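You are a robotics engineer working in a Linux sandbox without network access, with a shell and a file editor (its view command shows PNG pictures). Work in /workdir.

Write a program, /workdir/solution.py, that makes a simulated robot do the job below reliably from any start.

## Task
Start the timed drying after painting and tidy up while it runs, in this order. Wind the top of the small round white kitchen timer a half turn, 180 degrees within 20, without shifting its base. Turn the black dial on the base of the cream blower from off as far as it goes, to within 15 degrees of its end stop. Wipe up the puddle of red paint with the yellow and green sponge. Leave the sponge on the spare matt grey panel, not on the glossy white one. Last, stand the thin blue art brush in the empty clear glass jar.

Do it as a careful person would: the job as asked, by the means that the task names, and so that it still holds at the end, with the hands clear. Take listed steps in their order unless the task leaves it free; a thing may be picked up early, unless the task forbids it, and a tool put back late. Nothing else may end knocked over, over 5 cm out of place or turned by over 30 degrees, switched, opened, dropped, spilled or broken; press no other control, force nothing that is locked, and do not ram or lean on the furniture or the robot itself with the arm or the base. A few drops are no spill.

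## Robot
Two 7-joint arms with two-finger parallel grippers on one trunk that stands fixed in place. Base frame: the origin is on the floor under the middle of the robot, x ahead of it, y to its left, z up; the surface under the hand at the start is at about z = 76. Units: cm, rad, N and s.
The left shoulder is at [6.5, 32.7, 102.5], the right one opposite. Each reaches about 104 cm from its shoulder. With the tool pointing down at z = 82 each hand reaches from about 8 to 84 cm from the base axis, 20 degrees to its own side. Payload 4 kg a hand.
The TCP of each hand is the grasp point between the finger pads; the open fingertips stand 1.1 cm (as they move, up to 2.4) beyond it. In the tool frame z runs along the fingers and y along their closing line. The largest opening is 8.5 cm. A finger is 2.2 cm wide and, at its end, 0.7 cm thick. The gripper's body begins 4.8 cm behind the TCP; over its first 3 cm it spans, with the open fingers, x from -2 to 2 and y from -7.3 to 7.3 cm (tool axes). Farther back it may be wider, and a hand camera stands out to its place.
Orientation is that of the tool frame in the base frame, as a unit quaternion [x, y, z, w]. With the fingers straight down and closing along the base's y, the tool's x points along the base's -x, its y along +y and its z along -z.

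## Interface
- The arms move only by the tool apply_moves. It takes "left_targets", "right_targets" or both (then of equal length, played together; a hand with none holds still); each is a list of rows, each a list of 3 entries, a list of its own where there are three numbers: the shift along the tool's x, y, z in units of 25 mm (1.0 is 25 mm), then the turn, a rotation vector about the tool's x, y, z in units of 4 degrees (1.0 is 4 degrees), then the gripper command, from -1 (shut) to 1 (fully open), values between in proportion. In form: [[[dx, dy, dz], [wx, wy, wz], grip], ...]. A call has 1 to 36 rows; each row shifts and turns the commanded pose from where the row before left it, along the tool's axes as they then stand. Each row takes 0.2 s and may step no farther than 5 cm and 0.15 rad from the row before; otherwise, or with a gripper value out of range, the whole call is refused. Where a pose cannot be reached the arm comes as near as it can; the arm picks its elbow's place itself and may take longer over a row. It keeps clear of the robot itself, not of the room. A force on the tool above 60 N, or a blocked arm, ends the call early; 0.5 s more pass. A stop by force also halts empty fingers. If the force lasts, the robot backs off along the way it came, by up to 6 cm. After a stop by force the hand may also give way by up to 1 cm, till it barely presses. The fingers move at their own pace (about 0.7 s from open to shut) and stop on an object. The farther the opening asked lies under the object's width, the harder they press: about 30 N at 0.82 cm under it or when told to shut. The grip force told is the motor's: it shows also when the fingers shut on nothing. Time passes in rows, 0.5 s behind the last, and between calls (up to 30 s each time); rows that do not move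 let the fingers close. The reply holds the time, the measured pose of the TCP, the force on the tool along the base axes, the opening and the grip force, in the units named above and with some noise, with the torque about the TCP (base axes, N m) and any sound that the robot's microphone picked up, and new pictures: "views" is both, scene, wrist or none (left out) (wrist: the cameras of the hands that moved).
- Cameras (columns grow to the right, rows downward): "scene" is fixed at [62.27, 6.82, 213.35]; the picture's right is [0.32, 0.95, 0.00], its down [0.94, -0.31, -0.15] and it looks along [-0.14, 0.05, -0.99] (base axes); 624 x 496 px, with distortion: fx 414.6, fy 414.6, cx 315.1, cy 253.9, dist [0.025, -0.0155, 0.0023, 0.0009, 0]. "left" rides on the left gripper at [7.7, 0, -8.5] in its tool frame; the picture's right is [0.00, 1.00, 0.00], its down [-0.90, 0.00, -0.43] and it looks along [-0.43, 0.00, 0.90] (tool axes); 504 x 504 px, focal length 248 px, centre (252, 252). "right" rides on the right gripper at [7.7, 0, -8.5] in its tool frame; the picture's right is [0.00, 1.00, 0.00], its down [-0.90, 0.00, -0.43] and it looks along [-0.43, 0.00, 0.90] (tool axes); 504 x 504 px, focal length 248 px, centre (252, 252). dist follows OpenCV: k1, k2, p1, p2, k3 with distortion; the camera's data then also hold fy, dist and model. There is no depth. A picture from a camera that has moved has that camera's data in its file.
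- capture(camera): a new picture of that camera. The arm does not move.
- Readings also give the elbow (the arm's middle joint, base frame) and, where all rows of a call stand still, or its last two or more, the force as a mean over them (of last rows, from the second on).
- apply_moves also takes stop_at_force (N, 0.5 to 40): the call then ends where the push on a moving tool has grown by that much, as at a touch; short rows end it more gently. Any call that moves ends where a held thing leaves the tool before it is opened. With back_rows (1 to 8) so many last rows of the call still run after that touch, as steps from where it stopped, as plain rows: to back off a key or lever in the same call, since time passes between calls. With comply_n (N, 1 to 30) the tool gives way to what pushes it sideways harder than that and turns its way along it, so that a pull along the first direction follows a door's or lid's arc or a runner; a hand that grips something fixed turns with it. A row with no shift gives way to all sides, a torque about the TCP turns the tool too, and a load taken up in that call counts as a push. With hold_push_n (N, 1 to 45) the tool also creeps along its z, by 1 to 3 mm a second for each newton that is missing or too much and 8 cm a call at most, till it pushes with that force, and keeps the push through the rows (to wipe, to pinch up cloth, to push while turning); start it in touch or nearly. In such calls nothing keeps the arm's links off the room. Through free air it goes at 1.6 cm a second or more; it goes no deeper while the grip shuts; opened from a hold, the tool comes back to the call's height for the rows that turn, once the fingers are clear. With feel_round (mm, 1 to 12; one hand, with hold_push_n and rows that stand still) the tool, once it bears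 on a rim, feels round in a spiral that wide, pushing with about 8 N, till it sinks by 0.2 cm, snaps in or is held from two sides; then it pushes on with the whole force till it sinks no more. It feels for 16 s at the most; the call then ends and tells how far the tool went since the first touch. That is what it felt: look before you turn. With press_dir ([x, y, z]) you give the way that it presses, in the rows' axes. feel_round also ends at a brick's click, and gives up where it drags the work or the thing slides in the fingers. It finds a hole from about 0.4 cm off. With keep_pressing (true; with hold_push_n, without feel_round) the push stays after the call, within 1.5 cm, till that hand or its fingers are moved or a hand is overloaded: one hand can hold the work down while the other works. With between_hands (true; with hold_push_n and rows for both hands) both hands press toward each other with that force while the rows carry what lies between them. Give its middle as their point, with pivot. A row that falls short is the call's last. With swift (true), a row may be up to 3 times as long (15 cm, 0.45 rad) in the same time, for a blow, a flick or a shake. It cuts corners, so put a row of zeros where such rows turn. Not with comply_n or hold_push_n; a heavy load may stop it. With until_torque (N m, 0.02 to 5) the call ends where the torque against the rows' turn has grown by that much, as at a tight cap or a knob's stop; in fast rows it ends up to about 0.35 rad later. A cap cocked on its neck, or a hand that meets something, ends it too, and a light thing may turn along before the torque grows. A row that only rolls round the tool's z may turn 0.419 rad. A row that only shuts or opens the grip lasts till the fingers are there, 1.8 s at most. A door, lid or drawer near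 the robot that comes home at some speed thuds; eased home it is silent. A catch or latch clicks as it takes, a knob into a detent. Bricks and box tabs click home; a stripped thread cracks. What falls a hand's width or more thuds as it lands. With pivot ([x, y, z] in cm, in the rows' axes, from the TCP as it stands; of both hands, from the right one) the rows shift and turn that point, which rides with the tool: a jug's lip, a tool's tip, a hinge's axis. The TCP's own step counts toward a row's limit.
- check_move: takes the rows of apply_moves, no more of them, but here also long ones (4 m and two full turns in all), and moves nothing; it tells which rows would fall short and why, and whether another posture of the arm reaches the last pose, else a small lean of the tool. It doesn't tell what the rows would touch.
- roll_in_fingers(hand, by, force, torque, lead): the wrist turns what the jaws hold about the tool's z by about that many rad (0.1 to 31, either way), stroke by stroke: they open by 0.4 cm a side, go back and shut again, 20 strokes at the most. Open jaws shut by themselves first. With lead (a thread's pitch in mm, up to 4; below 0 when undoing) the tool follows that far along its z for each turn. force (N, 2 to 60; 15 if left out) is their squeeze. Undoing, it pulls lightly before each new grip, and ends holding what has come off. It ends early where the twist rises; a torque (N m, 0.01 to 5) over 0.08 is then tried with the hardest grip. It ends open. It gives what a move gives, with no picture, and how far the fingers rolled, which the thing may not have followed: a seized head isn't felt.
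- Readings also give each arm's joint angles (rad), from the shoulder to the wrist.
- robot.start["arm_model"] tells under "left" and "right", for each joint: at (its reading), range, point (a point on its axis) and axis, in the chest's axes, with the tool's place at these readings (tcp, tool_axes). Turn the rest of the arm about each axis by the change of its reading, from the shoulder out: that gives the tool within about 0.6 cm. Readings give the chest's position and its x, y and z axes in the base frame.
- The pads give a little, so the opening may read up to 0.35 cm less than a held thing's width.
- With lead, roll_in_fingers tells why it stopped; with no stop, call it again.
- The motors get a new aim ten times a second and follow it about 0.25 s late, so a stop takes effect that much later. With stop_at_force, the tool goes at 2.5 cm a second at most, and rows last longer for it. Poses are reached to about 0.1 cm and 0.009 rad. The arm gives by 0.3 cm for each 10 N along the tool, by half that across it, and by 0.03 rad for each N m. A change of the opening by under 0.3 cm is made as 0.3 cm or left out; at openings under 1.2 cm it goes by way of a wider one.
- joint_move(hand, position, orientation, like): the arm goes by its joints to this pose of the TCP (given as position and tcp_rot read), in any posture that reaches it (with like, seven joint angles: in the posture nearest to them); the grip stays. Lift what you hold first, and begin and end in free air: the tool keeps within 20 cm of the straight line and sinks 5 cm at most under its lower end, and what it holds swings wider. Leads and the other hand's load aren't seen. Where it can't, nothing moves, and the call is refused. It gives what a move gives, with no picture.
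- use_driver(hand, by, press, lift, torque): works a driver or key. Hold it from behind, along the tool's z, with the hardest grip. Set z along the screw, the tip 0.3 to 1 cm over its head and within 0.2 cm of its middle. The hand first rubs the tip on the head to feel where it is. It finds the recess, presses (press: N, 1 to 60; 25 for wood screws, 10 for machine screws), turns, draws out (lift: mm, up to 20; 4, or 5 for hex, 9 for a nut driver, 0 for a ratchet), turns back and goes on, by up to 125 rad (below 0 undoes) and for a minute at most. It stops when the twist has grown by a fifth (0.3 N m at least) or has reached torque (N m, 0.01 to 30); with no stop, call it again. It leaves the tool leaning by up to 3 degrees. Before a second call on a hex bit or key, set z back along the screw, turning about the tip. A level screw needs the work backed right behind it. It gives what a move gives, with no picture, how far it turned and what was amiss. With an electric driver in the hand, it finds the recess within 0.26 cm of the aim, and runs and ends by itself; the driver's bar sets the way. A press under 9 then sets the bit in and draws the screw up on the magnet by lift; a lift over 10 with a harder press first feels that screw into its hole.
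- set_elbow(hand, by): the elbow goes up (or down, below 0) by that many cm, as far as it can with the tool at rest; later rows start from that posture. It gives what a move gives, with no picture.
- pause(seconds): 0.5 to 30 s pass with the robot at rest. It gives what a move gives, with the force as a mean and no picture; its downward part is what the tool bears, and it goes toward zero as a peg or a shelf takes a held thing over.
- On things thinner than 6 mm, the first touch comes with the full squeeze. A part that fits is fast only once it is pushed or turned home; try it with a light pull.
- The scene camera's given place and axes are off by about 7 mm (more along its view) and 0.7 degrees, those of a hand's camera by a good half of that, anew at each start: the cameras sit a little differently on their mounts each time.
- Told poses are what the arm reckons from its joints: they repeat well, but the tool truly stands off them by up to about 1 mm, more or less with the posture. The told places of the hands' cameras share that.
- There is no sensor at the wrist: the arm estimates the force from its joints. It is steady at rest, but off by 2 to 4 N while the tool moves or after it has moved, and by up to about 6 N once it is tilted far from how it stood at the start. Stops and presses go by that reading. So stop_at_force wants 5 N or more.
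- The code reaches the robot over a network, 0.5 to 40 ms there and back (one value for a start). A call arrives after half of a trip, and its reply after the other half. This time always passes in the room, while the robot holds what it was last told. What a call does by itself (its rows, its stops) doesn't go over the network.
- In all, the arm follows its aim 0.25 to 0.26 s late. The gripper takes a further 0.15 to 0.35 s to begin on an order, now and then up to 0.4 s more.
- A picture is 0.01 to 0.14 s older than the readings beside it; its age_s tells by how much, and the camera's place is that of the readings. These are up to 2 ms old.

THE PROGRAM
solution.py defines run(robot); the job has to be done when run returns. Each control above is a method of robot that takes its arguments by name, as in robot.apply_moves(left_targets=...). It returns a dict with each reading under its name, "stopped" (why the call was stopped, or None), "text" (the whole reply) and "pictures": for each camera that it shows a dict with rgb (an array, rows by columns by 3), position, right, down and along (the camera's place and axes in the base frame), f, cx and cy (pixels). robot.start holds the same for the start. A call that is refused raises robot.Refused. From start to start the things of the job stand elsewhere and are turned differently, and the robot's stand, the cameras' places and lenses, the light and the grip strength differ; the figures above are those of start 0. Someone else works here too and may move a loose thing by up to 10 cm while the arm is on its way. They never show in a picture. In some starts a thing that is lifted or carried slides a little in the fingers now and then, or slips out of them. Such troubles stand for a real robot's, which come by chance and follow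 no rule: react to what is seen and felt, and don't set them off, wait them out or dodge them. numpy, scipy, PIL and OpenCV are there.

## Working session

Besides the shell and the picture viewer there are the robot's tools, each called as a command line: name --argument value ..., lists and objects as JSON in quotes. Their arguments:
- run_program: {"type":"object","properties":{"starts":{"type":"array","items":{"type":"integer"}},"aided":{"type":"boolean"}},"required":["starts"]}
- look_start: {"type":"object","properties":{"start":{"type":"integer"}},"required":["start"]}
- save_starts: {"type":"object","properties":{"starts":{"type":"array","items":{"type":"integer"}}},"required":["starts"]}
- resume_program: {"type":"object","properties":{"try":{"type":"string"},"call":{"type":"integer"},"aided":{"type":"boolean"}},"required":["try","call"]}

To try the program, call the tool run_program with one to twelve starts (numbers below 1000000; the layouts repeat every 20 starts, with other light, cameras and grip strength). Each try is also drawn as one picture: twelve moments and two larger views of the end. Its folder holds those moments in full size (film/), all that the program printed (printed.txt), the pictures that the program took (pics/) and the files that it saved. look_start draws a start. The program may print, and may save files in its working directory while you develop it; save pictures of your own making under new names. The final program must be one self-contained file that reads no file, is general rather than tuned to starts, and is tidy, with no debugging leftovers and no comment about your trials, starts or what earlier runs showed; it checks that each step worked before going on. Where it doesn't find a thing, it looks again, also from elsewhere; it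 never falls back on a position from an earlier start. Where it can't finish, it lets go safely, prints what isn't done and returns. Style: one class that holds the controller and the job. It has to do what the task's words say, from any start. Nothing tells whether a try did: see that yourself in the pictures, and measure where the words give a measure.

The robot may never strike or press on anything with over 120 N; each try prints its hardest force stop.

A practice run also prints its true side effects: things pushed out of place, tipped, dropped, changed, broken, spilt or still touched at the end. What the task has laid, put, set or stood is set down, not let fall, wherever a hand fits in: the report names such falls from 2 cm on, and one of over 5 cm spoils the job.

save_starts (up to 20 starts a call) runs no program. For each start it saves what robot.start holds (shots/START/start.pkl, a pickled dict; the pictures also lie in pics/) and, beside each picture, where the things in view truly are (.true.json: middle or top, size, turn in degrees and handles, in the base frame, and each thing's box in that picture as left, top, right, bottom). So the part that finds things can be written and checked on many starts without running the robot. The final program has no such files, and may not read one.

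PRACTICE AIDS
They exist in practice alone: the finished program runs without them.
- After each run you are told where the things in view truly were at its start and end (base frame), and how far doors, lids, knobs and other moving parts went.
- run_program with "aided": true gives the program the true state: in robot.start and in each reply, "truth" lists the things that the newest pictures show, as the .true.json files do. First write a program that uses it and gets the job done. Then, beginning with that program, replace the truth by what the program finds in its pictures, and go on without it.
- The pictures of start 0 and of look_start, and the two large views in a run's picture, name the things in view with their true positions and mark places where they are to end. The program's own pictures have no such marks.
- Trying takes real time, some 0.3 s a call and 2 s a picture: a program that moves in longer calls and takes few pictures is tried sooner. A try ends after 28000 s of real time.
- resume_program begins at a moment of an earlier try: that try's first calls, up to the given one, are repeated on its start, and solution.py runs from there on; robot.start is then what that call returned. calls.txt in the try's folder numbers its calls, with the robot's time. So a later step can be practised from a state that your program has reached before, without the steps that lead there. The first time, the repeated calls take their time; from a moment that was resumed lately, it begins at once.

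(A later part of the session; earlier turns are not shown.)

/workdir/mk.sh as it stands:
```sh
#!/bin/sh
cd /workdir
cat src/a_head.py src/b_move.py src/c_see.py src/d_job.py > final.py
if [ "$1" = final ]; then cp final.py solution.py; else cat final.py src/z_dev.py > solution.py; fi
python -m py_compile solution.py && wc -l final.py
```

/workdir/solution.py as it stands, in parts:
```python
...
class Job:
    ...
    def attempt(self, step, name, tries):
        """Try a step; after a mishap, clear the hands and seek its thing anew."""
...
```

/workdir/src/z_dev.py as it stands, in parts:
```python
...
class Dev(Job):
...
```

run_program --starts '[200,201,202,203,204,205,206,207,208,209,210,211]'

```text
start 200: the program ran to its end; ended at 266 s after 147 calls; force stops 0; side effects: none; picture: runs/022_start200/film.png
truly, at the start (base frame, cm): dial middle [76.6, 6.3, 80.8], turned to 0.0 degrees (shut 0.0, open 355.0); blower dial middle [91.8, 5.9, 81.3], turned to -0.0 degrees (shut 0.0, open 100.0); sponge middle [39.1, -13.5, 77.6]; bare panel top [28.1, -42.6, 76.8], turned -88.0 degrees; art brush middle [45.0, 61.0, 76.5], turned 112.0 degrees; rinsing jar middle [36.9, 40.2, 80.7], turned -108.0 degrees; large long pebble middle [49.2, -8.1, 76.8], turned 97.0 degrees; large long pebble middle [49.5, -10.8, 76.8], turned -49.0 degrees; large angular pebble middle [50.8, -6.7, 77.0], turned 99.0 degrees; speckled round pebble middle [49.7, -4.6, 76.8], turned -159.0 degrees; round pebble middle [50.6, -9.9, 76.7], turned -37.0 degrees; round pebble middle [49.5, -2.4, 77.0], turned 125.0 degrees; large veined round pebble middle [52.3, -8.6, 76.9], turned 54.0 degrees; angular pebble middle [52.3, -10.7, 76.8], turned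 97.0 degrees; round pebble middle [51.8, -4.7, 76.8], turned -108.0 degrees; angular pebble middle [52.8, -6.0, 76.8], turned 25.0 degrees
truly, at the end (base frame, cm): dial middle [76.7, 6.2, 80.8], turned to 172.8 degrees (shut 0.0, open 355.0); blower dial middle [91.5, 5.9, 81.3], turned to 100.0 degrees (shut 0.0, open 100.0); sponge middle [29.6, -44.0, 78.4]; bare panel top [28.1, -42.6, 76.8], turned -88.0 degrees; art brush middle [37.3, 37.3, 85.9], turned -82.0 degrees; rinsing jar middle [36.9, 40.2, 80.7], turned -108.0 degrees; glue brush middle [35.0, 80.1, 76.4], turned -90.0 degrees; painted board middle [65.5, 53.6, 76.4], turned -91.0 degrees; red-tipped slat middle [67.7, 46.8, 77.2], turned -92.0 degrees; blue-dabbed slat middle [68.1, 49.5, 77.2], turned -91.0 degrees; paper sheet middle [65.0, 35.0, 76.0], its own corners [[50.2, 45.5, 76.0], [50.2, 24.5, 76.1], [79.8, 24.5, 76.1], [79.9, 45.5, 76.0]], 100% lying open; glued panel middle [65.7, 35.7, 76.4], turned -88.0 degrees; red-streaked slat middle [68.2, 52.8, 77.2], turned -92.0 degrees; pink-and-green slat middle [68.2, 56.2, 77.2], turned -90.0 degrees; red-blotched slat middle [68.2, 59.1, 77.2], turned -88.0 degrees; chipped pebble middle [50.6, 6.0, 76.8], turned 111.0 degrees
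truly, parts that move: dial turns from 0 (shut) to 355 (open) degrees: 0 at the start, 0 to 189 on the way, 172.8 at the end; blower dial turns from 0 (shut) to 100 (open) degrees: -0 at the start, -0 to 100 on the way, 100 at the end; blower fan turns from 0 (shut) to 360 (open) degrees: -0 at the start, -0 to 213743 on the way, 213743 at the end
All done.

start 201: the program ran to its end; ended at 254 s after 146 calls; force stops 0; side effects: none; picture: runs/022_start201/film.png
truly, at the start (base frame, cm): dial middle [72.1, 17.5, 80.8], turned to 0.0 degrees (shut 0.0, open 355.0); blower dial middle [91.8, 10.9, 81.3], turned to -0.0 degrees (shut 0.0, open 100.0); sponge middle [36.5, -5.8, 77.6]; bare panel top [32.2, -34.1, 76.8], turned -137.0 degrees; art brush middle [30.8, 50.6, 76.5], turned -91.0 degrees; rinsing jar middle [40.5, 36.3, 80.7], turned 165.0 degrees; large long pebble middle [49.5, -5.8, 76.8], turned -49.0 degrees; small veined angular pebble middle [49.8, -11.4, 76.8], turned 37.0 degrees; small long pebble middle [48.9, -12.4, 76.6], turned -97.0 degrees; large speckled angular pebble middle [50.1, -13.4, 77.0], turned 53.0 degrees; small angular pebble middle [51.2, -11.5, 76.7], turned -151.0 degrees; small round pebble middle [51.0, -6.9, 76.6], turned 17.0 degrees; round pebble middle [50.6, -4.9, 76.7], turned -37.0 degrees; large long pebble middle [49.2, -3.1, 76.8], turned 97.0 degrees; chipped pebble middle [50.1, -15.3, 76.8], turned -110.0 degrees; round pebble middle [52.2, -14.4, 77.0], turned -165.0 degrees
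truly, at the end (base frame, cm): dial middle [72.1, 17.7, 80.8], turned to 179.1 degrees (shut 0.0, open 355.0); blower dial middle [91.7, 11.1, 81.3], turned to 100.0 degrees (shut 0.0, open 100.0); sponge middle [32.5, -33.9, 78.4]; bare panel top [32.2, -34.1, 76.8], turned -137.0 degrees; art brush middle [41.4, 33.5, 85.9], turned -74.0 degrees; rinsing jar middle [40.5, 36.3, 80.7], turned 165.0 degrees; paper sheet middle [65.0, 40.0, 76.0], its own corners [[50.2, 50.5, 76.0], [50.2, 29.5, 76.1], [79.8, 29.5, 76.1], [79.9, 50.5, 76.0]], 100% lying open; glued panel middle [65.7, 40.7, 76.4], turned -88.0 degrees; red-tipped slat middle [67.7, 51.8, 77.2], turned -92.0 degrees; painted board middle [65.5, 58.6, 76.4], turned -91.0 degrees; blue-dabbed slat middle [68.1, 54.5, 77.2], turned -91.0 degrees; red-streaked slat middle [68.2, 57.8, 77.2], turned -92.0 degrees; pink-and-green slat middle [68.2, 61.2, 77.2], turned -90.0 degrees; small veined angular pebble middle [51.5, 12.0, 76.7], turned 22.0 degrees; veined round pebble middle [49.1, 11.0, 76.7], turned 66.0 degrees; red-blotched slat middle [68.2, 64.1, 77.2], turned -88.0 degrees
truly, parts that move: dial turns from 0 (shut) to 355 (open) degrees: 0 at the start, 0 to 193 on the way, 179.1 at the end; blower dial turns from 0 (shut) to 100 (open) degrees: -0 at the start, -0 to 100 on the way, 100 at the end; blower fan turns from 0 (shut) to 360 (open) degrees: -0 at the start, -0 to 199703 on the way, 199703 at the end
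All done.

start 202: the program ran to its end; ended at 275 s after 148 calls; force stops 0; side effects: none; picture: runs/022_start202/film.png
truly, at the start (base frame, cm): dial middle [70.5, -8.1, 80.8], turned to 0.0 degrees (shut 0.0, open 355.0); blower dial middle [91.8, 5.9, 81.3], turned to -0.0 degrees (shut 0.0, open 100.0); sponge middle [33.1, -8.4, 77.6]; bare panel top [30.2, -33.2, 76.8], turned -160.0 degrees; art brush middle [40.6, 63.9, 76.5], turned -33.0 degrees; rinsing jar middle [44.6, 18.2, 80.7], turned 107.0 degrees; large speckled angular pebble middle [50.1, -18.4, 77.0], turned 53.0 degrees; small veined angular pebble middle [49.8, -16.4, 76.8], turned 37.0 degrees; large long pebble middle [49.5, -10.8, 76.8], turned -49.0 degrees; chipped pebble middle [50.1, -20.3, 76.8], turned -110.0 degrees; small angular pebble middle [51.2, -16.5, 76.7], turned -151.0 degrees; round pebble middle [49.6, -22.0, 76.8], turned 138.0 degrees; round pebble middle [52.2, -19.4, 77.0], turned -165.0 degrees; round pebble middle [50.6, -9.9, 76.7], turned -37.0 degrees; large long pebble middle [49.2, -8.1, 76.8], turned 97.0 degrees; angular pebble middle [51.7, -21.5, 76.8], turned -22.0 degrees
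truly, at the end (base frame, cm): dial middle [70.5, -8.0, 80.8], turned to 176.9 degrees (shut 0.0, open 355.0); blower dial middle [91.7, 6.3, 81.3], turned to 100.0 degrees (shut 0.0, open 100.0); sponge middle [32.3, -33.1, 78.4]; bare panel top [30.2, -33.2, 76.8], turned -160.0 degrees; art brush middle [44.5, 15.3, 85.9], turned -92.0 degrees; rinsing jar middle [44.6, 18.2, 80.7], turned 107.0 degrees; veined round pebble middle [49.1, 6.0, 76.7], turned 66.0 degrees; chipped pebble middle [50.6, 6.0, 76.8], turned 111.0 degrees; large angular pebble middle [52.9, 5.9, 77.1], turned -136.0 degrees; long pebble middle [55.2, 7.0, 76.7], turned 14.0 degrees; round pebble middle [50.0, 4.4, 76.9], turned -29.0 degrees; paper sheet middle [65.0, 35.0, 76.0], its own corners [[50.2, 45.5, 76.0], [50.2, 24.5, 76.1], [79.8, 24.5, 76.1], [79.9, 45.5, 76.0]], 100% lying open; angular pebble middle [54.7, 5.0, 76.8], turned 112.0 degrees; glued panel middle [65.7, 35.7, 76.4], turned -88.0 degrees; speckled chipped pebble middle [56.3, 5.7, 76.8], turned 171.0 degrees; veined angular pebble middle [51.9, 3.6, 76.7], turned 40.0 degrees
truly, parts that move: dial turns from 0 (shut) to 355 (open) degrees: 0 at the start, 0 to 192.7 on the way, 176.9 at the end; blower dial turns from 0 (shut) to 100 (open) degrees: -0 at the start, -0 to 100 on the way, 100 at the end; blower fan turns from 0 (shut) to 360 (open) degrees: -0 at the start, -0 to 231293 on the way, 231293 at the end
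All done.

start 203: the program ran to its end; ended at 261 s after 149 calls; force stops 0; side effects: none; picture: runs/022_start203/film.png
truly, at the start (base frame, cm): dial middle [71.0, -6.0, 80.8], turned to 0.0 degrees (shut 0.0, open 355.0); blower dial middle [91.8, 5.9, 81.3], turned to -0.0 degrees (shut 0.0, open 100.0); sponge middle [25.2, 10.1, 77.6]; bare panel top [33.1, -26.5, 76.8], turned 82.0 degrees; art brush middle [33.0, 36.1, 76.5], turned -22.0 degrees; rinsing jar middle [41.4, 22.8, 80.7], turned -12.0 degrees; paper sheet middle [65.0, 35.0, 76.0], its own corners [[50.2, 45.5, 76.0], [50.2, 24.5, 76.1], [79.8, 24.5, 76.1], [79.9, 45.5, 76.0]], 100% lying open; glued panel middle [65.7, 35.7, 76.4], turned -88.0 degrees; veined round pebble middle [49.1, 6.0, 76.7], turned 66.0 degrees; chipped pebble middle [50.6, 6.0, 76.8], turned 111.0 degrees; large angular pebble middle [52.9, 5.9, 77.1], turned -136.0 degrees; round pebble middle [50.0, 4.4, 76.9], turned -29.0 degrees; speckled chipped pebble middle [56.3, 5.7, 76.8], turned 171.0 degrees; angular pebble middle [54.7, 5.0, 76.8], turned 112.0 degrees; long pebble middle [58.0, 6.2, 76.7], turned 101.0 degrees; veined angular pebble middle [51.9, 3.6, 76.7], turned 40.0 degrees
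truly, at the end (base frame, cm): dial middle [70.8, -5.9, 80.8], turned to 178.9 degrees (shut 0.0, open 355.0); blower dial middle [91.6, 6.3, 81.3], turned to 100.0 degrees (shut 0.0, open 100.0); sponge middle [33.0, -26.3, 78.4]; bare panel top [33.1, -26.5, 76.8], turned 82.0 degrees; art brush middle [40.4, 20.0, 85.9], turned -106.0 degrees; rinsing jar middle [41.4, 22.8, 80.7], turned -12.0 degrees; large angular pebble middle [52.9, 5.9, 77.1], turned -136.0 degrees; round pebble middle [50.0, 4.4, 76.9], turned -29.0 degrees; chipped pebble middle [50.6, 6.0, 76.8], turned 111.0 degrees; angular pebble middle [53.7, 3.5, 76.9], turned -60.0 degrees; small veined angular pebble middle [51.5, 7.0, 76.7], turned 22.0 degrees; veined angular pebble middle [51.9, 3.6, 76.7], turned 40.0 degrees; veined round pebble middle [49.1, 6.0, 76.7], turned 66.0 degrees; small long pebble middle [50.0, 7.2, 76.6], turned -166.0 degrees; angular pebble middle [54.7, 5.0, 76.8], turned 112.0 degrees; speckled round pebble middle [50.0, 2.7, 76.7], turned -142.0 degrees
truly, parts that move: dial turns from 0 (shut) to 355 (open) degrees: 0 at the start, 0 to 193.3 on the way, 178.9 at the end; blower dial turns from 0 (shut) to 100 (open) degrees: -0 at the start, -0 to 100 on the way, 100 at the end; blower fan turns from 0 (shut) to 360 (open) degrees: -0 at the start, -0 to 202667 on the way, 202667 at the end
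All done.

start 204: the program ran to its end; ended at 272 s after 148 calls; force stops 0; side effects: none; picture: runs/022_start204/film.png
truly, at the start (base frame, cm): dial middle [69.1, -12.0, 80.8], turned to 0.0 degrees (shut 0.0, open 355.0); blower dial middle [91.8, 0.9, 81.3], turned to -0.0 degrees (shut 0.0, open 100.0); sponge middle [36.5, -15.5, 77.6]; bare panel top [36.2, -37.8, 76.8], turned 169.0 degrees; art brush middle [29.1, 43.1, 76.5], turned 165.0 degrees; rinsing jar middle [38.1, 13.7, 80.7], turned 90.0 degrees; paper sheet middle [65.0, 30.0, 76.0], its own corners [[50.2, 40.5, 76.0], [50.2, 19.5, 76.1], [79.9, 19.5, 76.1], [79.9, 40.5, 76.0]], 100% lying open; glued panel middle [65.7, 30.7, 76.4], turned -88.0 degrees; long pebble middle [55.2, 2.0, 76.7], turned 14.0 degrees; veined round pebble middle [49.1, 1.0, 76.7], turned 66.0 degrees; large angular pebble middle [52.9, 0.9, 77.1], turned -136.0 degrees; chipped pebble middle [50.6, 1.0, 76.8], turned 111.0 degrees; speckled chipped pebble middle [56.3, 0.7, 76.8], turned 171.0 degrees; round pebble middle [50.0, -0.6, 76.9], turned -29.0 degrees; long pebble middle [58.0, 1.2, 76.7], turned 101.0 degrees; angular pebble middle [54.7, 0.0, 76.8], turned 112.0 degrees
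truly, at the end (base frame, cm): dial middle [69.2, -12.3, 80.8], turned to 172.4 degrees (shut 0.0, open 355.0); blower dial middle [91.3, 0.8, 81.3], turned to 85.2 degrees (shut 0.0, open 100.0); sponge middle [36.2, -38.1, 78.4]; bare panel top [36.2, -37.8, 76.8], turned 169.0 degrees; art brush middle [36.8, 11.1, 85.9], turned -118.0 degrees; rinsing jar middle [38.1, 13.7, 80.7], turned 90.0 degrees; small long pebble middle [50.0, 2.2, 76.6], turned -166.0 degrees; veined round pebble middle [49.1, 1.0, 76.7], turned 66.0 degrees; small veined angular pebble middle [51.5, 2.0, 76.7], turned 22.0 degrees; chipped pebble middle [50.6, 1.0, 76.8], turned 111.0 degrees; large angular pebble middle [52.9, 0.9, 77.1], turned -136.0 degrees; round pebble middle [50.0, -0.6, 76.9], turned -29.0 degrees; long pebble middle [55.2, 2.0, 76.7], turned 14.0 degrees; small veined round pebble middle [49.0, -1.4, 76.6], turned -67.0 degrees; long pebble middle [56.8, 2.1, 76.6], turned -156.0 degrees; veined angular pebble middle [51.9, -1.4, 76.7], turned 40.0 degrees
truly, parts that move: dial turns from 0 (shut) to 355 (open) degrees: 0 at the start, 0 to 188.1 on the way, 172.4 at the end; blower dial turns from 0 (shut) to 100 (open) degrees: -0 at the start, -0 to 100 on the way, 85.2 at the end; blower fan turns from 0 (shut) to 360 (open) degrees: -0 at the start, -0 to 226301 on the way, 226301 at the end
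All done.

start 205: the program ran to its end; ended at 303 s after 174 calls; force stops 0; side effects: none; picture: runs/022_start205/film.png
truly, at the start (base frame, cm): dial middle [75.7, -7.4, 80.8], turned to 0.0 degrees (shut 0.0, open 355.0); blower dial middle [91.8, 5.9, 81.3], turned to -0.0 degrees (shut 0.0, open 100.0); sponge middle [36.9, -10.2, 77.6]; bare panel top [35.1, -42.8, 76.8], turned -8.0 degrees; art brush middle [43.2, 60.0, 76.5], turned 77.0 degrees; rinsing jar middle [31.1, 23.0, 80.7], turned 34.0 degrees; veined round pebble middle [49.1, 6.0, 76.7], turned 66.0 degrees; chipped pebble middle [50.6, 6.0, 76.8], turned 111.0 degrees; round pebble middle [50.0, 4.4, 76.9], turned -29.0 degrees; large angular pebble middle [52.9, 5.9, 77.1], turned -136.0 degrees; long pebble middle [55.2, 7.0, 76.7], turned 14.0 degrees; veined angular pebble middle [51.9, 3.6, 76.7], turned 40.0 degrees; speckled round pebble middle [50.0, 2.7, 76.7], turned -142.0 degrees; angular pebble middle [54.7, 5.0, 76.8], turned 112.0 degrees; angular pebble middle [53.7, 3.5, 76.9], turned -60.0 degrees; speckled chipped pebble middle [56.3, 5.7, 76.8], turned 171.0 degrees
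truly, at the end (base frame, cm): dial middle [75.7, -7.2, 80.8], turned to 170.4 degrees (shut 0.0, open 355.0); blower dial middle [91.7, 6.7, 81.3], turned to 100.0 degrees (shut 0.0, open 100.0); sponge middle [35.0, -42.4, 78.4]; bare panel top [35.1, -42.8, 76.8], turned -8.0 degrees; art brush middle [30.4, 20.2, 85.9], turned -102.0 degrees; rinsing jar middle [31.1, 23.0, 80.7], turned 34.0 degrees; veined round pebble middle [49.1, 6.0, 76.7], turned 66.0 degrees; round pebble middle [50.0, 4.4, 76.9], turned -29.0 degrees; small long pebble middle [50.0, 7.2, 76.6], turned -166.0 degrees; chipped pebble middle [50.6, 6.0, 76.8], turned 111.0 degrees; speckled round pebble middle [50.0, 2.7, 76.7], turned -142.0 degrees; small veined round pebble middle [49.9, 1.3, 76.7], turned -80.0 degrees; small veined angular pebble middle [51.5, 7.0, 76.7], turned 22.0 degrees; veined angular pebble middle [51.9, 3.6, 76.7], turned 40.0 degrees; large angular pebble middle [52.9, 5.9, 77.1], turned -136.0 degrees; speckled round pebble middle [50.0, -0.5, 76.7], turned 147.0 degrees
truly, parts that move: dial turns from 0 (shut) to 355 (open) degrees: 0 at the start, 0 to 188.6 on the way, 170.4 at the end; blower dial turns from 0 (shut) to 100 (open) degrees: -0 at the start, -0 to 100 on the way, 100 at the end; blower fan turns from 0 (shut) to 360 (open) degrees: -0 at the start, -0 to 230435 on the way, 230435 at the end
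stand_brush: the left arm was stopped: stopped in row 5 (left hand): the held thing left the tool; the commanded pose is now the measured one
All done.

start 206: the program ran to its end; ended at 266 s after 148 calls; force stops 0; side effects: none; picture: runs/022_start206/film.png
truly, at the start (base frame, cm): dial middle [71.2, 15.5, 80.8], turned to 0.0 degrees (shut 0.0, open 355.0); blower dial middle [91.8, 5.9, 81.3], turned to -0.0 degrees (shut 0.0, open 100.0); sponge middle [25.0, 1.2, 77.6]; bare panel top [33.5, -29.5, 76.8], turned -70.0 degrees; art brush middle [34.0, 46.2, 76.5], turned 148.0 degrees; rinsing jar middle [41.3, 20.2, 80.7], turned -160.0 degrees; large long pebble middle [49.2, -8.1, 76.8], turned 97.0 degrees; large angular pebble middle [50.8, -6.7, 77.0], turned 99.0 degrees; large long pebble middle [49.5, -10.8, 76.8], turned -49.0 degrees; speckled round pebble middle [49.7, -4.6, 76.8], turned -159.0 degrees; round pebble middle [50.6, -9.9, 76.7], turned -37.0 degrees; round pebble middle [49.5, -2.4, 77.0], turned 125.0 degrees; large veined round pebble middle [52.3, -8.6, 76.9], turned 54.0 degrees; round pebble middle [51.8, -4.7, 76.8], turned -108.0 degrees; angular pebble middle [52.8, -6.0, 76.8], turned 25.0 degrees; angular pebble middle [52.3, -10.7, 76.8], turned 97.0 degrees
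truly, at the end (base frame, cm): dial middle [70.7, 15.3, 80.8], turned to 172.8 degrees (shut 0.0, open 355.0); blower dial middle [91.7, 6.3, 81.3], turned to 100.0 degrees (shut 0.0, open 100.0); sponge middle [33.3, -29.7, 78.4]; bare panel top [33.5, -29.5, 76.8], turned -70.0 degrees; art brush middle [40.5, 17.4, 85.9], turned -106.0 degrees; rinsing jar middle [41.3, 20.2, 80.7], turned -160.0 degrees; paper sheet middle [65.0, 35.0, 76.0], its own corners [[50.2, 45.5, 76.0], [50.2, 24.5, 76.1], [79.9, 24.5, 76.1], [79.9, 45.5, 76.0]], 100% lying open; small long pebble middle [50.0, 7.2, 76.6], turned -166.0 degrees; glued panel middle [65.7, 35.7, 76.4], turned -88.0 degrees; small veined angular pebble middle [51.5, 7.0, 76.7], turned 22.0 degrees; veined round pebble middle [49.1, 6.0, 76.7], turned 66.0 degrees; chipped pebble middle [50.6, 6.0, 76.8], turned 111.0 degrees; large angular pebble middle [52.9, 5.9, 77.1], turned -136.0 degrees; round pebble middle [50.0, 4.4, 76.9], turned -29.0 degrees; long pebble middle [55.2, 7.0, 76.7], turned 14.0 degrees; speckled round pebble middle [51.5, 0.6, 77.0], turned -163.0 degrees
truly, parts that move: dial turns from 0 (shut) to 355 (open) degrees: 0 at the start, 0 to 188.2 on the way, 172.8 at the end; blower dial turns from 0 (shut) to 100 (open) degrees: -0 at the start, -0 to 100 on the way, 100 at the end; blower fan turns from 0 (shut) to 360 (open) degrees: -0 at the start, -0 to 214601 on the way, 214601 at the end
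All done.

start 207: the program ran to its end; ended at 264 s after 149 calls; force stops 0; side effects: none; picture: runs/022_start207/film.png
truly, at the start (base frame, cm): dial middle [68.7, 21.9, 80.8], turned to 0.0 degrees (shut 0.0, open 355.0); blower dial middle [91.8, 10.9, 81.3], turned to -0.0 degrees (shut 0.0, open 100.0); sponge middle [38.6, -2.5, 77.6]; bare panel top [30.6, -27.5, 76.8], turned -134.0 degrees; art brush middle [40.2, 57.0, 76.5], turned 133.0 degrees; rinsing jar middle [25.5, 8.7, 80.7], turned 67.0 degrees; large speckled angular pebble middle [50.0, -13.4, 77.0], turned 53.0 degrees; small veined angular pebble middle [49.8, -11.4, 76.8], turned 37.0 degrees; large long pebble middle [49.5, -5.8, 76.8], turned -49.0 degrees; small angular pebble middle [51.2, -11.5, 76.7], turned -151.0 degrees; chipped pebble middle [50.1, -15.3, 76.8], turned -110.0 degrees; round pebble middle [52.2, -14.4, 77.0], turned -165.0 degrees; round pebble middle [49.6, -17.0, 76.8], turned 138.0 degrees; round pebble middle [50.6, -4.9, 76.7], turned -37.0 degrees; large long pebble middle [49.2, -3.1, 76.8], turned 97.0 degrees; angular pebble middle [52.3, -5.7, 76.8], turned 97.0 degrees
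truly, at the end (base frame, cm): dial middle [68.8, 22.1, 80.8], turned to 173.8 degrees (shut 0.0, open 355.0); blower dial middle [91.7, 11.3, 81.3], turned to 100.0 degrees (shut 0.0, open 100.0); sponge middle [31.6, -27.4, 78.4]; bare panel top [30.6, -27.5, 76.8], turned -134.0 degrees; art brush middle [23.0, 7.3, 85.9], turned -148.0 degrees; rinsing jar middle [25.5, 8.7, 80.7], turned 67.0 degrees; veined round pebble middle [49.1, 11.0, 76.7], turned 66.0 degrees; round pebble middle [50.0, 9.4, 76.9], turned -29.0 degrees; speckled round pebble middle [50.0, 7.7, 76.7], turned -142.0 degrees; chipped pebble middle [50.6, 11.0, 76.8], turned 111.0 degrees; small veined round pebble middle [49.9, 6.3, 76.7], turned -80.0 degrees; speckled round pebble middle [50.0, 4.5, 76.7], turned 147.0 degrees; round pebble middle [49.5, 2.6, 77.0], turned 125.0 degrees; speckled long pebble middle [51.2, 7.1, 76.6], turned 34.0 degrees; veined angular pebble middle [51.9, 8.6, 76.7], turned 40.0 degrees; speckled round pebble middle [51.5, 5.6, 77.0], turned -163.0 degrees
truly, parts that move: dial turns from 0 (shut) to 355 (open) degrees: 0 at the start, 0 to 188.9 on the way, 173.8 at the end; blower dial turns from 0 (shut) to 100 (open) degrees: -0 at the start, -0 to 100 on the way, 100 at the end; blower fan turns from 0 (shut) to 360 (open) degrees: -0 at the start, -0 to 233867 on the way, 233867 at the end
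All done.

start 208: the program ran to its end; ended at 253 s after 145 calls; force stops 0; side effects: none; picture: runs/022_start208/film.png
truly, at the start (base frame, cm): dial middle [57.5, 15.0, 80.8], turned to 0.0 degrees (shut 0.0, open 355.0); blower dial middle [91.8, 0.9, 81.3], turned to -0.0 degrees (shut 0.0, open 100.0); sponge middle [38.8, -12.1, 77.6]; bare panel top [34.8, -39.3, 76.8], turned -16.0 degrees; art brush middle [41.2, 31.9, 76.5], turned -102.0 degrees; rinsing jar middle [43.0, 15.0, 80.7], turned -172.0 degrees; large long pebble middle [49.5, -15.8, 76.8], turned -49.0 degrees; large long pebble middle [49.2, -13.1, 76.8], turned 97.0 degrees; round pebble middle [50.6, -14.9, 76.7], turned -37.0 degrees; large angular pebble middle [50.7, -11.7, 77.0], turned 99.0 degrees; speckled round pebble middle [49.7, -9.6, 76.8], turned -159.0 degrees; angular pebble middle [52.3, -15.7, 76.8], turned 97.0 degrees; large speckled angular pebble middle [50.0, -23.4, 77.0], turned 53.0 degrees; large veined round pebble middle [52.3, -13.6, 76.9], turned 54.0 degrees; small veined angular pebble middle [53.0, -17.0, 76.7], turned -22.0 degrees; round pebble middle [49.5, -7.4, 77.0], turned 125.0 degrees
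truly, at the end (base frame, cm): dial middle [57.6, 14.9, 80.8], turned to 175.0 degrees (shut 0.0, open 355.0); blower dial middle [91.4, 1.0, 81.3], turned to 100.0 degrees (shut 0.0, open 100.0); sponge middle [34.7, -38.9, 78.4]; bare panel top [34.8, -39.3, 76.8], turned -16.0 degrees; art brush middle [42.6, 12.1, 85.9], turned -105.0 degrees; rinsing jar middle [43.0, 15.0, 80.7], turned -172.0 degrees; kitchen timer middle [57.6, 14.9, 77.7], turned 126.0 degrees; small long pebble middle [50.0, 2.2, 76.6], turned -166.0 degrees; small veined angular pebble middle [51.5, 2.0, 76.7], turned 22.0 degrees; veined round pebble middle [49.1, 1.0, 76.7], turned 66.0 degrees; chipped pebble middle [50.6, 1.0, 76.8], turned 111.0 degrees; paper sheet middle [65.0, 30.0, 76.0], its own corners [[50.2, 40.5, 76.0], [50.2, 19.5, 76.1], [79.9, 19.5, 76.1], [79.9, 40.5, 76.0]], 100% lying open; glued panel middle [65.7, 30.7, 76.4], turned -88.0 degrees; large angular pebble middle [52.9, 0.9, 77.1], turned -136.0 degrees; long pebble middle [55.2, 2.0, 76.7], turned 14.0 degrees; angular pebble middle [53.7, -1.5, 76.9], turned -60.0 degrees
truly, parts that move: dial turns from 0 (shut) to 355 (open) degrees: 0 at the start, 0 to 188.9 on the way, 175 at the end; blower dial turns from 0 (shut) to 100 (open) degrees: -0 at the start, -0 to 100 on the way, 100 at the end; blower fan turns from 0 (shut) to 360 (open) degrees: -0 at the start, -0 to 225287 on the way, 225287 at the end
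All done.

start 209: the program ran to its end; ended at 270 s after 157 calls; force stops 0; side effects: none; picture: runs/022_start209/film.png
truly, at the start (base frame, cm): dial middle [70.0, -7.0, 80.8], turned to 0.0 degrees (shut 0.0, open 355.0); blower dial middle [91.8, 10.9, 81.3], turned to -0.0 degrees (shut 0.0, open 100.0); sponge middle [26.4, -0.3, 77.6]; bare panel top [36.7, -33.2, 76.8], turned -170.0 degrees; art brush middle [41.5, 59.0, 76.5], turned 144.0 degrees; rinsing jar middle [39.2, 22.0, 80.7], turned -42.0 degrees; large speckled angular pebble middle [50.0, -13.4, 77.0], turned 53.0 degrees; round pebble middle [49.6, -17.0, 76.8], turned 138.0 degrees; chipped pebble middle [50.1, -15.3, 76.8], turned -110.0 degrees; large veined angular pebble middle [50.2, -19.4, 77.1], turned 115.0 degrees; small veined angular pebble middle [49.8, -11.4, 76.8], turned 37.0 degrees; round pebble middle [52.2, -14.4, 77.0], turned -165.0 degrees; angular pebble middle [51.7, -16.5, 76.8], turned -22.0 degrees; small angular pebble middle [51.2, -11.5, 76.7], turned -151.0 degrees; angular pebble middle [52.2, -18.6, 76.8], turned 29.0 degrees; veined angular pebble middle [50.1, -21.7, 76.8], turned -85.0 degrees
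truly, at the end (base frame, cm): dial middle [69.8, -7.2, 80.8], turned to 179.6 degrees (shut 0.0, open 355.0); blower dial middle [91.5, 10.9, 81.3], turned to 100.0 degrees (shut 0.0, open 100.0); sponge middle [36.3, -32.9, 78.4]; art brush middle [38.3, 19.2, 85.9], turned -105.0 degrees; rinsing jar middle [39.2, 22.0, 80.7], turned -42.0 degrees; small long pebble middle [50.0, 12.2, 76.6], turned -166.0 degrees; veined round pebble middle [49.1, 11.0, 76.7], turned 66.0 degrees; small veined angular pebble middle [51.5, 12.0, 76.7], turned 22.0 degrees; chipped pebble middle [50.6, 11.0, 76.8], turned 111.0 degrees; large angular pebble middle [52.9, 10.9, 77.1], turned -136.0 degrees; round pebble middle [50.0, 9.4, 76.9], turned -29.0 degrees; long pebble middle [55.2, 12.0, 76.7], turned 14.0 degrees; small veined round pebble middle [49.0, 8.6, 76.6], turned -67.0 degrees; speckled round pebble middle [51.5, 5.6, 77.0], turned -163.0 degrees; round pebble middle [49.5, 2.6, 77.0], turned 125.0 degrees; speckled round pebble middle [50.0, 4.5, 76.7], turned 147.0 degrees
truly, parts that move: dial turns from 0 (shut) to 355 (open) degrees: 0 at the start, 0 to 195.1 on the way, 179.6 at the end; blower dial turns from 0 (shut) to 100 (open) degrees: -0 at the start, -0 to 100 on the way, 100 at the end; blower fan turns from 0 (shut) to 360 (open) degrees: -0 at the start, -0 to 199235 on the way, 199235 at the end
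All done.

start 210: the program ran to its end; ended at 269 s after 147 calls; force stops 0; side effects: none; picture: runs/022_start210/film.png
truly, at the start (base frame, cm): dial middle [57.0, 10.3, 80.8], turned to 0.0 degrees (shut 0.0, open 355.0); blower dial middle [96.8, 0.9, 81.3], turned to -0.0 degrees (shut 0.0, open 100.0); sponge middle [45.5, -23.9, 77.6]; bare panel top [33.9, -46.1, 76.8], turned 98.0 degrees; art brush middle [35.3, 19.5, 76.5], turned -147.0 degrees; rinsing jar middle [42.1, 38.4, 80.7], turned -149.0 degrees; kitchen timer middle [57.0, 10.3, 77.7], turned 159.0 degrees; veined round pebble middle [54.1, 1.0, 76.7], turned 66.0 degrees; chipped pebble middle [55.6, 1.0, 76.8], turned 111.0 degrees; round pebble middle [55.0, -0.6, 76.9], turned -29.0 degrees; large angular pebble middle [57.9, 0.9, 77.1], turned -136.0 degrees; large long pebble middle [54.2, -13.1, 76.8], turned 97.0 degrees; large long pebble middle [54.5, -15.8, 76.8], turned -49.0 degrees; speckled round pebble middle [54.7, -9.6, 76.8], turned -159.0 degrees; speckled round pebble middle [55.0, -2.3, 76.7], turned -142.0 degrees; large angular pebble middle [55.8, -11.7, 77.0], turned 99.0 degrees
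truly, at the end (base frame, cm): dial middle [56.7, 10.3, 80.8], turned to 176.5 degrees (shut 0.0, open 355.0); blower dial middle [96.6, 1.1, 81.3], turned to 100.0 degrees (shut 0.0, open 100.0); sponge middle [33.3, -46.8, 78.4]; bare panel top [33.9, -46.1, 76.8], turned 98.0 degrees; art brush middle [43.0, 35.6, 85.9], turned -72.0 degrees; rinsing jar middle [42.1, 38.4, 80.7], turned -149.0 degrees; glue brush middle [40.0, 75.1, 76.4], turned -90.0 degrees; painted board middle [70.5, 48.6, 76.4], turned -91.0 degrees; red-tipped slat middle [72.7, 41.8, 77.2], turned -92.0 degrees; blue-dabbed slat middle [73.1, 44.5, 77.2], turned -91.0 degrees; red-streaked slat middle [73.2, 47.8, 77.2], turned -92.0 degrees; pink-and-green slat middle [73.2, 51.2, 77.2], turned -90.0 degrees; red-blotched slat middle [73.2, 54.1, 77.2], turned -88.0 degrees; paper sheet middle [70.0, 30.0, 76.0], its own corners [[55.2, 40.5, 76.0], [55.2, 19.5, 76.1], [84.8, 19.5, 76.1], [84.9, 40.5, 76.0]], 100% lying open; glued panel middle [70.7, 30.7, 76.4], turned -88.0 degrees; paint brush middle [53.5, 79.9, 76.4], turned 88.0 degrees
truly, parts that move: dial turns from 0 (shut) to 355 (open) degrees: 0 at the start, 0 to 191.6 on the way, 176.5 at the end; blower dial turns from 0 (shut) to 100 (open) degrees: -0 at the start, -0 to 100 on the way, 100 at the end; blower fan turns from 0 (shut) to 360 (open) degrees: -0 at the start, -0 to 227861 on the way, 227861 at the end
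All done.

start 211: the program ran to its end; ended at 266 s after 147 calls; force stops 0; side effects: none; picture: runs/022_start211/film.png
truly, at the start (base frame, cm): dial middle [60.2, 23.2, 80.8], turned to 0.0 degrees (shut 0.0, open 355.0); blower dial middle [91.8, 10.9, 81.3], turned to -0.0 degrees (shut 0.0, open 100.0); sponge middle [31.9, -5.6, 77.6]; bare panel top [31.4, -34.4, 76.8], turned -166.0 degrees; art brush middle [42.5, 62.0, 76.5], turned 142.0 degrees; rinsing jar middle [24.0, 35.6, 80.7], turned 175.0 degrees; large long pebble middle [49.2, -3.1, 76.8], turned 97.0 degrees; speckled round pebble middle [49.7, 0.4, 76.8], turned -159.0 degrees; large long pebble middle [49.5, -5.8, 76.8], turned -49.0 degrees; round pebble middle [49.5, 2.6, 77.0], turned 125.0 degrees; large angular pebble middle [50.8, -1.7, 77.0], turned 99.0 degrees; round pebble middle [50.6, -4.9, 76.7], turned -37.0 degrees; speckled round pebble middle [50.0, 4.5, 76.7], turned 147.0 degrees; round pebble middle [51.8, 0.3, 76.8], turned -108.0 degrees; long pebble middle [51.3, 1.7, 76.7], turned -131.0 degrees; large veined round pebble middle [52.3, -3.6, 76.9], turned 54.0 degrees
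truly, at the end (base frame, cm): dial middle [60.2, 23.0, 80.8], turned to 174.0 degrees (shut 0.0, open 355.0); blower dial middle [91.6, 11.0, 81.3], turned to 100.0 degrees (shut 0.0, open 100.0); sponge middle [32.5, -34.5, 78.4]; bare panel top [31.4, -34.4, 76.8], turned -166.0 degrees; art brush middle [22.2, 33.3, 85.9], turned -121.0 degrees; rinsing jar middle [24.0, 35.6, 80.7], turned 175.0 degrees; chipped pebble middle [50.6, 11.0, 76.8], turned 111.0 degrees; round pebble middle [50.0, 9.4, 76.9], turned -29.0 degrees; large angular pebble middle [52.9, 10.9, 77.1], turned -136.0 degrees; speckled round pebble middle [50.0, 7.7, 76.7], turned -142.0 degrees; veined angular pebble middle [51.9, 8.6, 76.7], turned 40.0 degrees; small veined round pebble middle [49.9, 6.3, 76.7], turned -80.0 degrees; angular pebble middle [53.7, 8.5, 76.9], turned -60.0 degrees; speckled round pebble middle [51.5, 5.6, 77.0], turned -163.0 degrees; speckled round pebble middle [50.0, 4.5, 76.7], turned 147.0 degrees; kitchen timer middle [60.2, 23.0, 77.7], turned 54.0 degrees
truly, parts that move: dial turns from 0 (shut) to 355 (open) degrees: 0 at the start, 0 to 189.2 on the way, 174 at the end; blower dial turns from 0 (shut) to 100 (open) degrees: -0 at the start, -0 to 100 on the way, 100 at the end; blower fan turns from 0 (shut) to 360 (open) degrees: -0 at the start, -0 to 225677 on the way, 225677 at the end
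All done.
```

```bash
cd /workdir; cp solution.py good_022.py; ./mk.sh; cat >> solution.py <<'E'
def run(robot):
    j = Dev(robot); j.attempt(j.survey, None, 1); j.attempt(j.wind_timer, 'timer', 1); j.attempt(j.turn_dial, 'dial', 1)
E
ls runs/022_start204/pics | head -60; sed -n 55,95p runs/022_start204/calls.txt | tr '\n' ';'
```

```text
1153 final.py
000_left.json
000_left.png
000_right.json
000_right.png
000_scene.json
000_scene.png
008_right.json
008_right.png
011_right.json
011_right.png
013_right.json
013_right.png
015_right.json
015_right.png
018_right.json
018_right.png
022_left.json
022_left.png
024_left.json
024_left.png
027_left.json
027_left.png
029_left.json
029_left.png
031_left.json
031_left.png
037_right.json
037_right.png
039_right.json
039_right.png
043_right.json
043_right.png
069_right.json
069_right.png
074_left.json
074_left.png
076_left.json
076_left.png
079_left.json
079_left.png
087_left.json
087_left.png
093_left.json
093_left.png
098_left.json
098_left.png
104_left.json
104_left.png
111_right.json
111_right.png
114_right.json
114_right.png
117_right.json
117_right.png
120_right.json
120_right.png
124_right.json
124_right.png
126_right.json
126_right.png
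55 119.5 s capture;56 124.8 s apply_moves;57 129.5 s apply_moves;58 130.8 s apply_moves;59 130.8 s capture;60 132.4 s apply_moves;61 132.5 s capture;62 133.2 s apply_moves;63 136.0 s apply_moves;64 136.0 s capture;65 137.0 s apply_moves;66 138.5 s apply_moves;67 141.3 s apply_moves;68 143.0 s apply_moves;69 145.5 s apply_moves;70 145.5 s capture;71 147.4 s apply_moves;72 150.0 s apply_moves;73 151.7 s apply_moves;74 154.2 s apply_moves;75 154.2 s capture;76 155.6 s apply_moves;77 157.4 s apply_moves;78 158.7 s apply_moves;79 160.5 s apply_moves;80 160.5 s capture;81 162.2 s apply_moves;82 163.5 s apply_moves;83 165.8 s apply_moves;84 167.0 s apply_moves;85 167.0 s capture;86 167.8 s apply_moves;87 169.5 s apply_moves;88 174.1 s apply_moves;89 175.9 s apply_moves;90 179.6 s apply_moves;91 179.7 s capture;92 181.7 s apply_moves;93 182.4 s apply_moves;94 182.4 s capture;95 184.3 s apply_moves;
```

run_program --starts '[204]' --aided true

```text
start 204: the program ran to its end; ended at 176 s after 91 calls; force stops 0; side effects: sponge was laid on the spill, not wiped over it; picture: runs/023_start204/film.png
truly, at the start (base frame, cm): dial middle [69.1, -12.0, 80.8], turned to 0.0 degrees (shut 0.0, open 355.0); blower dial middle [91.8, 0.9, 81.3], turned to -0.0 degrees (shut 0.0, open 100.0); sponge middle [36.5, -15.5, 77.6]; bare panel top [36.2, -37.8, 76.8], turned 169.0 degrees; art brush middle [29.1, 43.1, 76.5], turned 165.0 degrees; rinsing jar middle [38.1, 13.7, 80.7], turned 90.0 degrees; paper sheet middle [65.0, 30.0, 76.0], its own corners [[50.2, 40.5, 76.0], [50.2, 19.5, 76.1], [79.9, 19.5, 76.1], [79.9, 40.5, 76.0]], 100% lying open; glued panel middle [65.7, 30.7, 76.4], turned -88.0 degrees; long pebble middle [55.2, 2.0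, 76.7], turned 14.0 degrees; veined round pebble middle [49.1, 1.0, 76.7], turned 66.0 degrees; large angular pebble middle [52.9, 0.9, 77.1], turned -136.0 degrees; chipped pebble middle [50.6, 1.0, 76.8], turned 111.0 degrees; speckled chipped pebble middle [56.3, 0.7, 76.8], turned 171.0 degrees; round pebble middle [50.0, -0.6, 76.9], turned -29.0 degrees; long pebble middle [58.0, 1.2, 76.7], turned 101.0 degrees; angular pebble middle [54.7, 0.0, 76.8], turned 112.0 degrees
truly, at the end (base frame, cm): dial middle [69.1, -12.4, 80.8], turned to 187.7 degrees (shut 0.0, open 355.0); blower dial middle [91.6, 1.0, 81.3], turned to 100.0 degrees (shut 0.0, open 100.0); sponge middle [36.5, -15.5, 77.6]; bare panel top [36.2, -37.8, 76.8], turned 169.0 degrees; art brush middle [29.1, 43.1, 76.5], turned 165.0 degrees; rinsing jar middle [38.1, 13.7, 80.7], turned 90.0 degrees; bare panel middle [36.2, -37.8, 76.4], turned 171.0 degrees; sorting dish middle [55.0, -48.5, 77.4], turned -90.0 degrees; round pebble middle [49.4, -39.8, 76.7], turned 66.0 degrees; small long pebble middle [50.7, -40.6, 76.6], turned -165.0 degrees; veined angular pebble middle [50.9, -39.0, 76.9], turned 114.0 degrees; round pebble middle [49.4, -38.0, 76.7], turned -12.0 degrees; round pebble middle [52.3, -40.0, 76.8], turned 47.0 degrees; angular pebble middle [52.2, -38.6, 76.8], turned -104.0 degrees; glue brush middle [35.0, 75.0, 76.4], turned -90.0 degrees; small veined chipped pebble middle [49.3, -36.3, 76.6], turned 115.0 degrees
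truly, parts that move: dial turns from 0 (shut) to 355 (open) degrees: 0 at the start, 0 to 193.6 on the way, 187.7 at the end; blower dial turns from 0 (shut) to 100 (open) degrees: -0 at the start, -0 to 100 on the way, 100 at the end; blower fan turns from 0 (shut) to 360 (open) degrees: -0 at the start, -0 to 233867 on the way, 233867 at the end
```

```bash
cd /workdir; tmp/L 023_start204 'STEP turn' | cut -c1-170; python - <<'E'
import cv2,numpy as np
ims=[cv2.resize(cv2.imread(f'/workdir/runs/022_start204/pics/{n}_left.png')[200:420,140:360],None,fx=2.2,fy=2.2,interpolation=cv2.INTER_CUBIC) for n in ('076','079','087','093','098','104')]
cv2.imwrite('/workdir/tmp/m.png',np.vstack([np.hstack(ims[:3]),np.hstack(ims[3:])]))
E
```

```text
STEP turn_dial 118.8
 t=124.1 r n=16 p=[ 37.97 -53.88 112.05] h=-20.1 t=0.1 F=[0.9, -2.1, -0.9] w=8.52 g=0.0 
 t=128.7 l n=20 p=[81.92 2.96 89.89] h=-12.9 t=56.5 F=[0.8, 0.0, 3.4] w=8.52 g=0.0 
 t=130.5 l n=1 p=[81.91 2.94 89.9 ] h=-13.0 t=56.5 F=[0.8, 0.0, 3.2] w=4.44 g=0.1 
 LOOK v15 left  {'base': -74.0}
 SPOT dial v15 [92.09 0.75] s=0.84 h=12 err [ 0.29 -0.15]
 t=132.1 l n=5 p=[88.44 1.62 84.87] h=-12.5 t=55.8 F=[1.3, -0.3, 2.8] w=4.44 g=0.0 
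 LOOK v16 left  {'base': -74.0}
 SPOT dial v16 [92.13 0.74] s=0.89 h=12 err [ 0.33 -0.16]
 t=132.9 l n=1 p=[88.41 1.54 85.03] h=-13.0 t=55.8 F=[0.8, 0.0, 2.5] w=4.44 g=0.0 
 t=135.7 l n=11 p=[92.2 0.8 82.36] h=-13.0 t=56.3 F=[0.6, 1.0, 3.7] w=4.44 g=0.0 {'stop_at_force': 6} 
 LOOK v17 left  {'base': -74.0}
 SPOT dial v17 [92.02 0.72] s=0.94 h=12 err [ 0.22 -0.18]
 t=136.7 l n=2 p=[91.96 0.69 82.35] h=-12.9 t=56.1 F=[0.7, 0.8, 3.4] w=4.44 g=0.1 
 t=137.8 l n=1 p=[91.97 0.87 82.35] h=-12.8 t=56.0 F=[-0.3, 4.4, 3.7] w=2.72 g=34.3 
 t=140.6 l n=9 p=[91.86 0.45 82.39] h=-49.2 t=55.9 F=[-3.3, 0.1, 3.9] w=2.72 g=33.6 
 t=142.3 l n=1 p=[91.87 0.45 82.4 ] h=-49.2 t=55.9 F=[1.4, -1.9, 3.8] w=4.44 g=0.0 
 t=144.8 l n=6 p=[91.93 0.5 82.47] h=-12.6 t=56.4 F=[0.6, 0.5, 3.0] w=4.44 g=0.1 
 LOOK v18 left  {'base': -74.0}
 SPOT dial v18 [92.02 0.48] s=0.93 h=332 err [ 0.32 -0.12]
 t=146.5 l n=1 p=[92. 0.52 82.39] h=-12.7 t=55.9 F=[1.5, 1.6, 3.5] w=2.72 g=33.8 
 t=149.1 l n=9 p=[91.8 0.39 82.46] h=-49.2 t=56.3 F=[-1.2, -2.1, 3.2] w=2.72 g=33.4 ['heard: click']
 t=150.4 l n=1 p=[92. 0.7 82.35] h=-49.1 t=56.2 F=[1.3, -0.8, 2.9] w=4.44 g=0.1 
 t=153.0 l n=6 p=[92.07 0.75 82.5 ] h=-12.9 t=56.3 F=[2.2, 0.4, 2.5] w=4.44 g=0.0 
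 LOOK v19 left  {'base': -74.0}
 SPOT dial v19 [91.9 0.41] s=0.99 h=294 err [ 0.3 -0.19]
 t=154.4 l n=1 p=[91.96 0.61 82.36] h=-12.9 t=56.2 F=[1.5, -2.2, 2.9] w=2.72 g=33.9 
 t=156.5 l n=7 p=[91.87 0.47 82.4 ] h=-41.1 t=55.9 F=[-0.1, -4.8, 3.8] w=2.72 g=33.9 ['heard: click']
 t=158.4 l n=1 p=[91.87 0.49 82.4 ] h=-40.9 t=55.9 F=[1.1, -1.1, 4.2] w=4.44 g=0.2 
 t=161.2 l n=5 p=[92.04 0.79 82.34] h=-12.8 t=55.7 F=[0.3, 1.2, 3.9] w=4.44 g=0.1 
 LOOK v20 left  {'base': -74.0}
 SPOT dial v20 [91.88 0.41] s=0.99 h=266 err [ 0.28 -0.29]
 t=162.9 l n=1 p=[92.01 0.66 82.33] h=-13.0 t=55.7 F=[-0.6, -1.1, 3.9] w=2.72 g=33.7 
 t=164.2 l n=4 p=[92.14 0.82 82.32] h=-24.3 t=56.0 F=[-0.7, -0.3, 4.1] w=2.72 g=33.1 
 t=165.3 l n=1 p=[92.07 0.86 82.44] h=-24.6 t=56.2 F=[0.7, 0.3, 3.2] w=4.44 g=0.1 
 t=167.3 l n=3 p=[92.07 0.84 82.48] h=-12.9 t=56.3 F=[0.2, 1.4, 3.3] w=4.44 g=0.1 
 LOOK v21 left  {'base': -74.0}
 SPOT dial v21 [91.91 0.74] s=1.00 h=266 err [ 0.31 -0.26]
 t=168.1 l n=1 p=[92.07 0.83 82.53] h=-12.9 t=56.3 F=[0.2, 1.4, 3.2] w=4.44 g=0.1 
 t=169.8 l n=6 p=[81.46 3.15 89.52] h=-12.9 t=56.0 F=[1.0, 0.9, 2.5] w=4.44 g=0.0 
 t=174.3 l n=20 p=[ 37.92 53.81 112.11] h=20.3 t=-0.1 F=[-1.3, 0.1, 2.2] w=4.44 g=0.0 
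 t=176.2 l n=1 p=[ 37.96 53.85 112.11] h=20.1 t=-0.5 F=[-1.6, -0.2, 2.1] w=8.48 g=0.0 
END turn_dial True 176.2 cpu 2.3 wound 195.0 dialled 106.0
```

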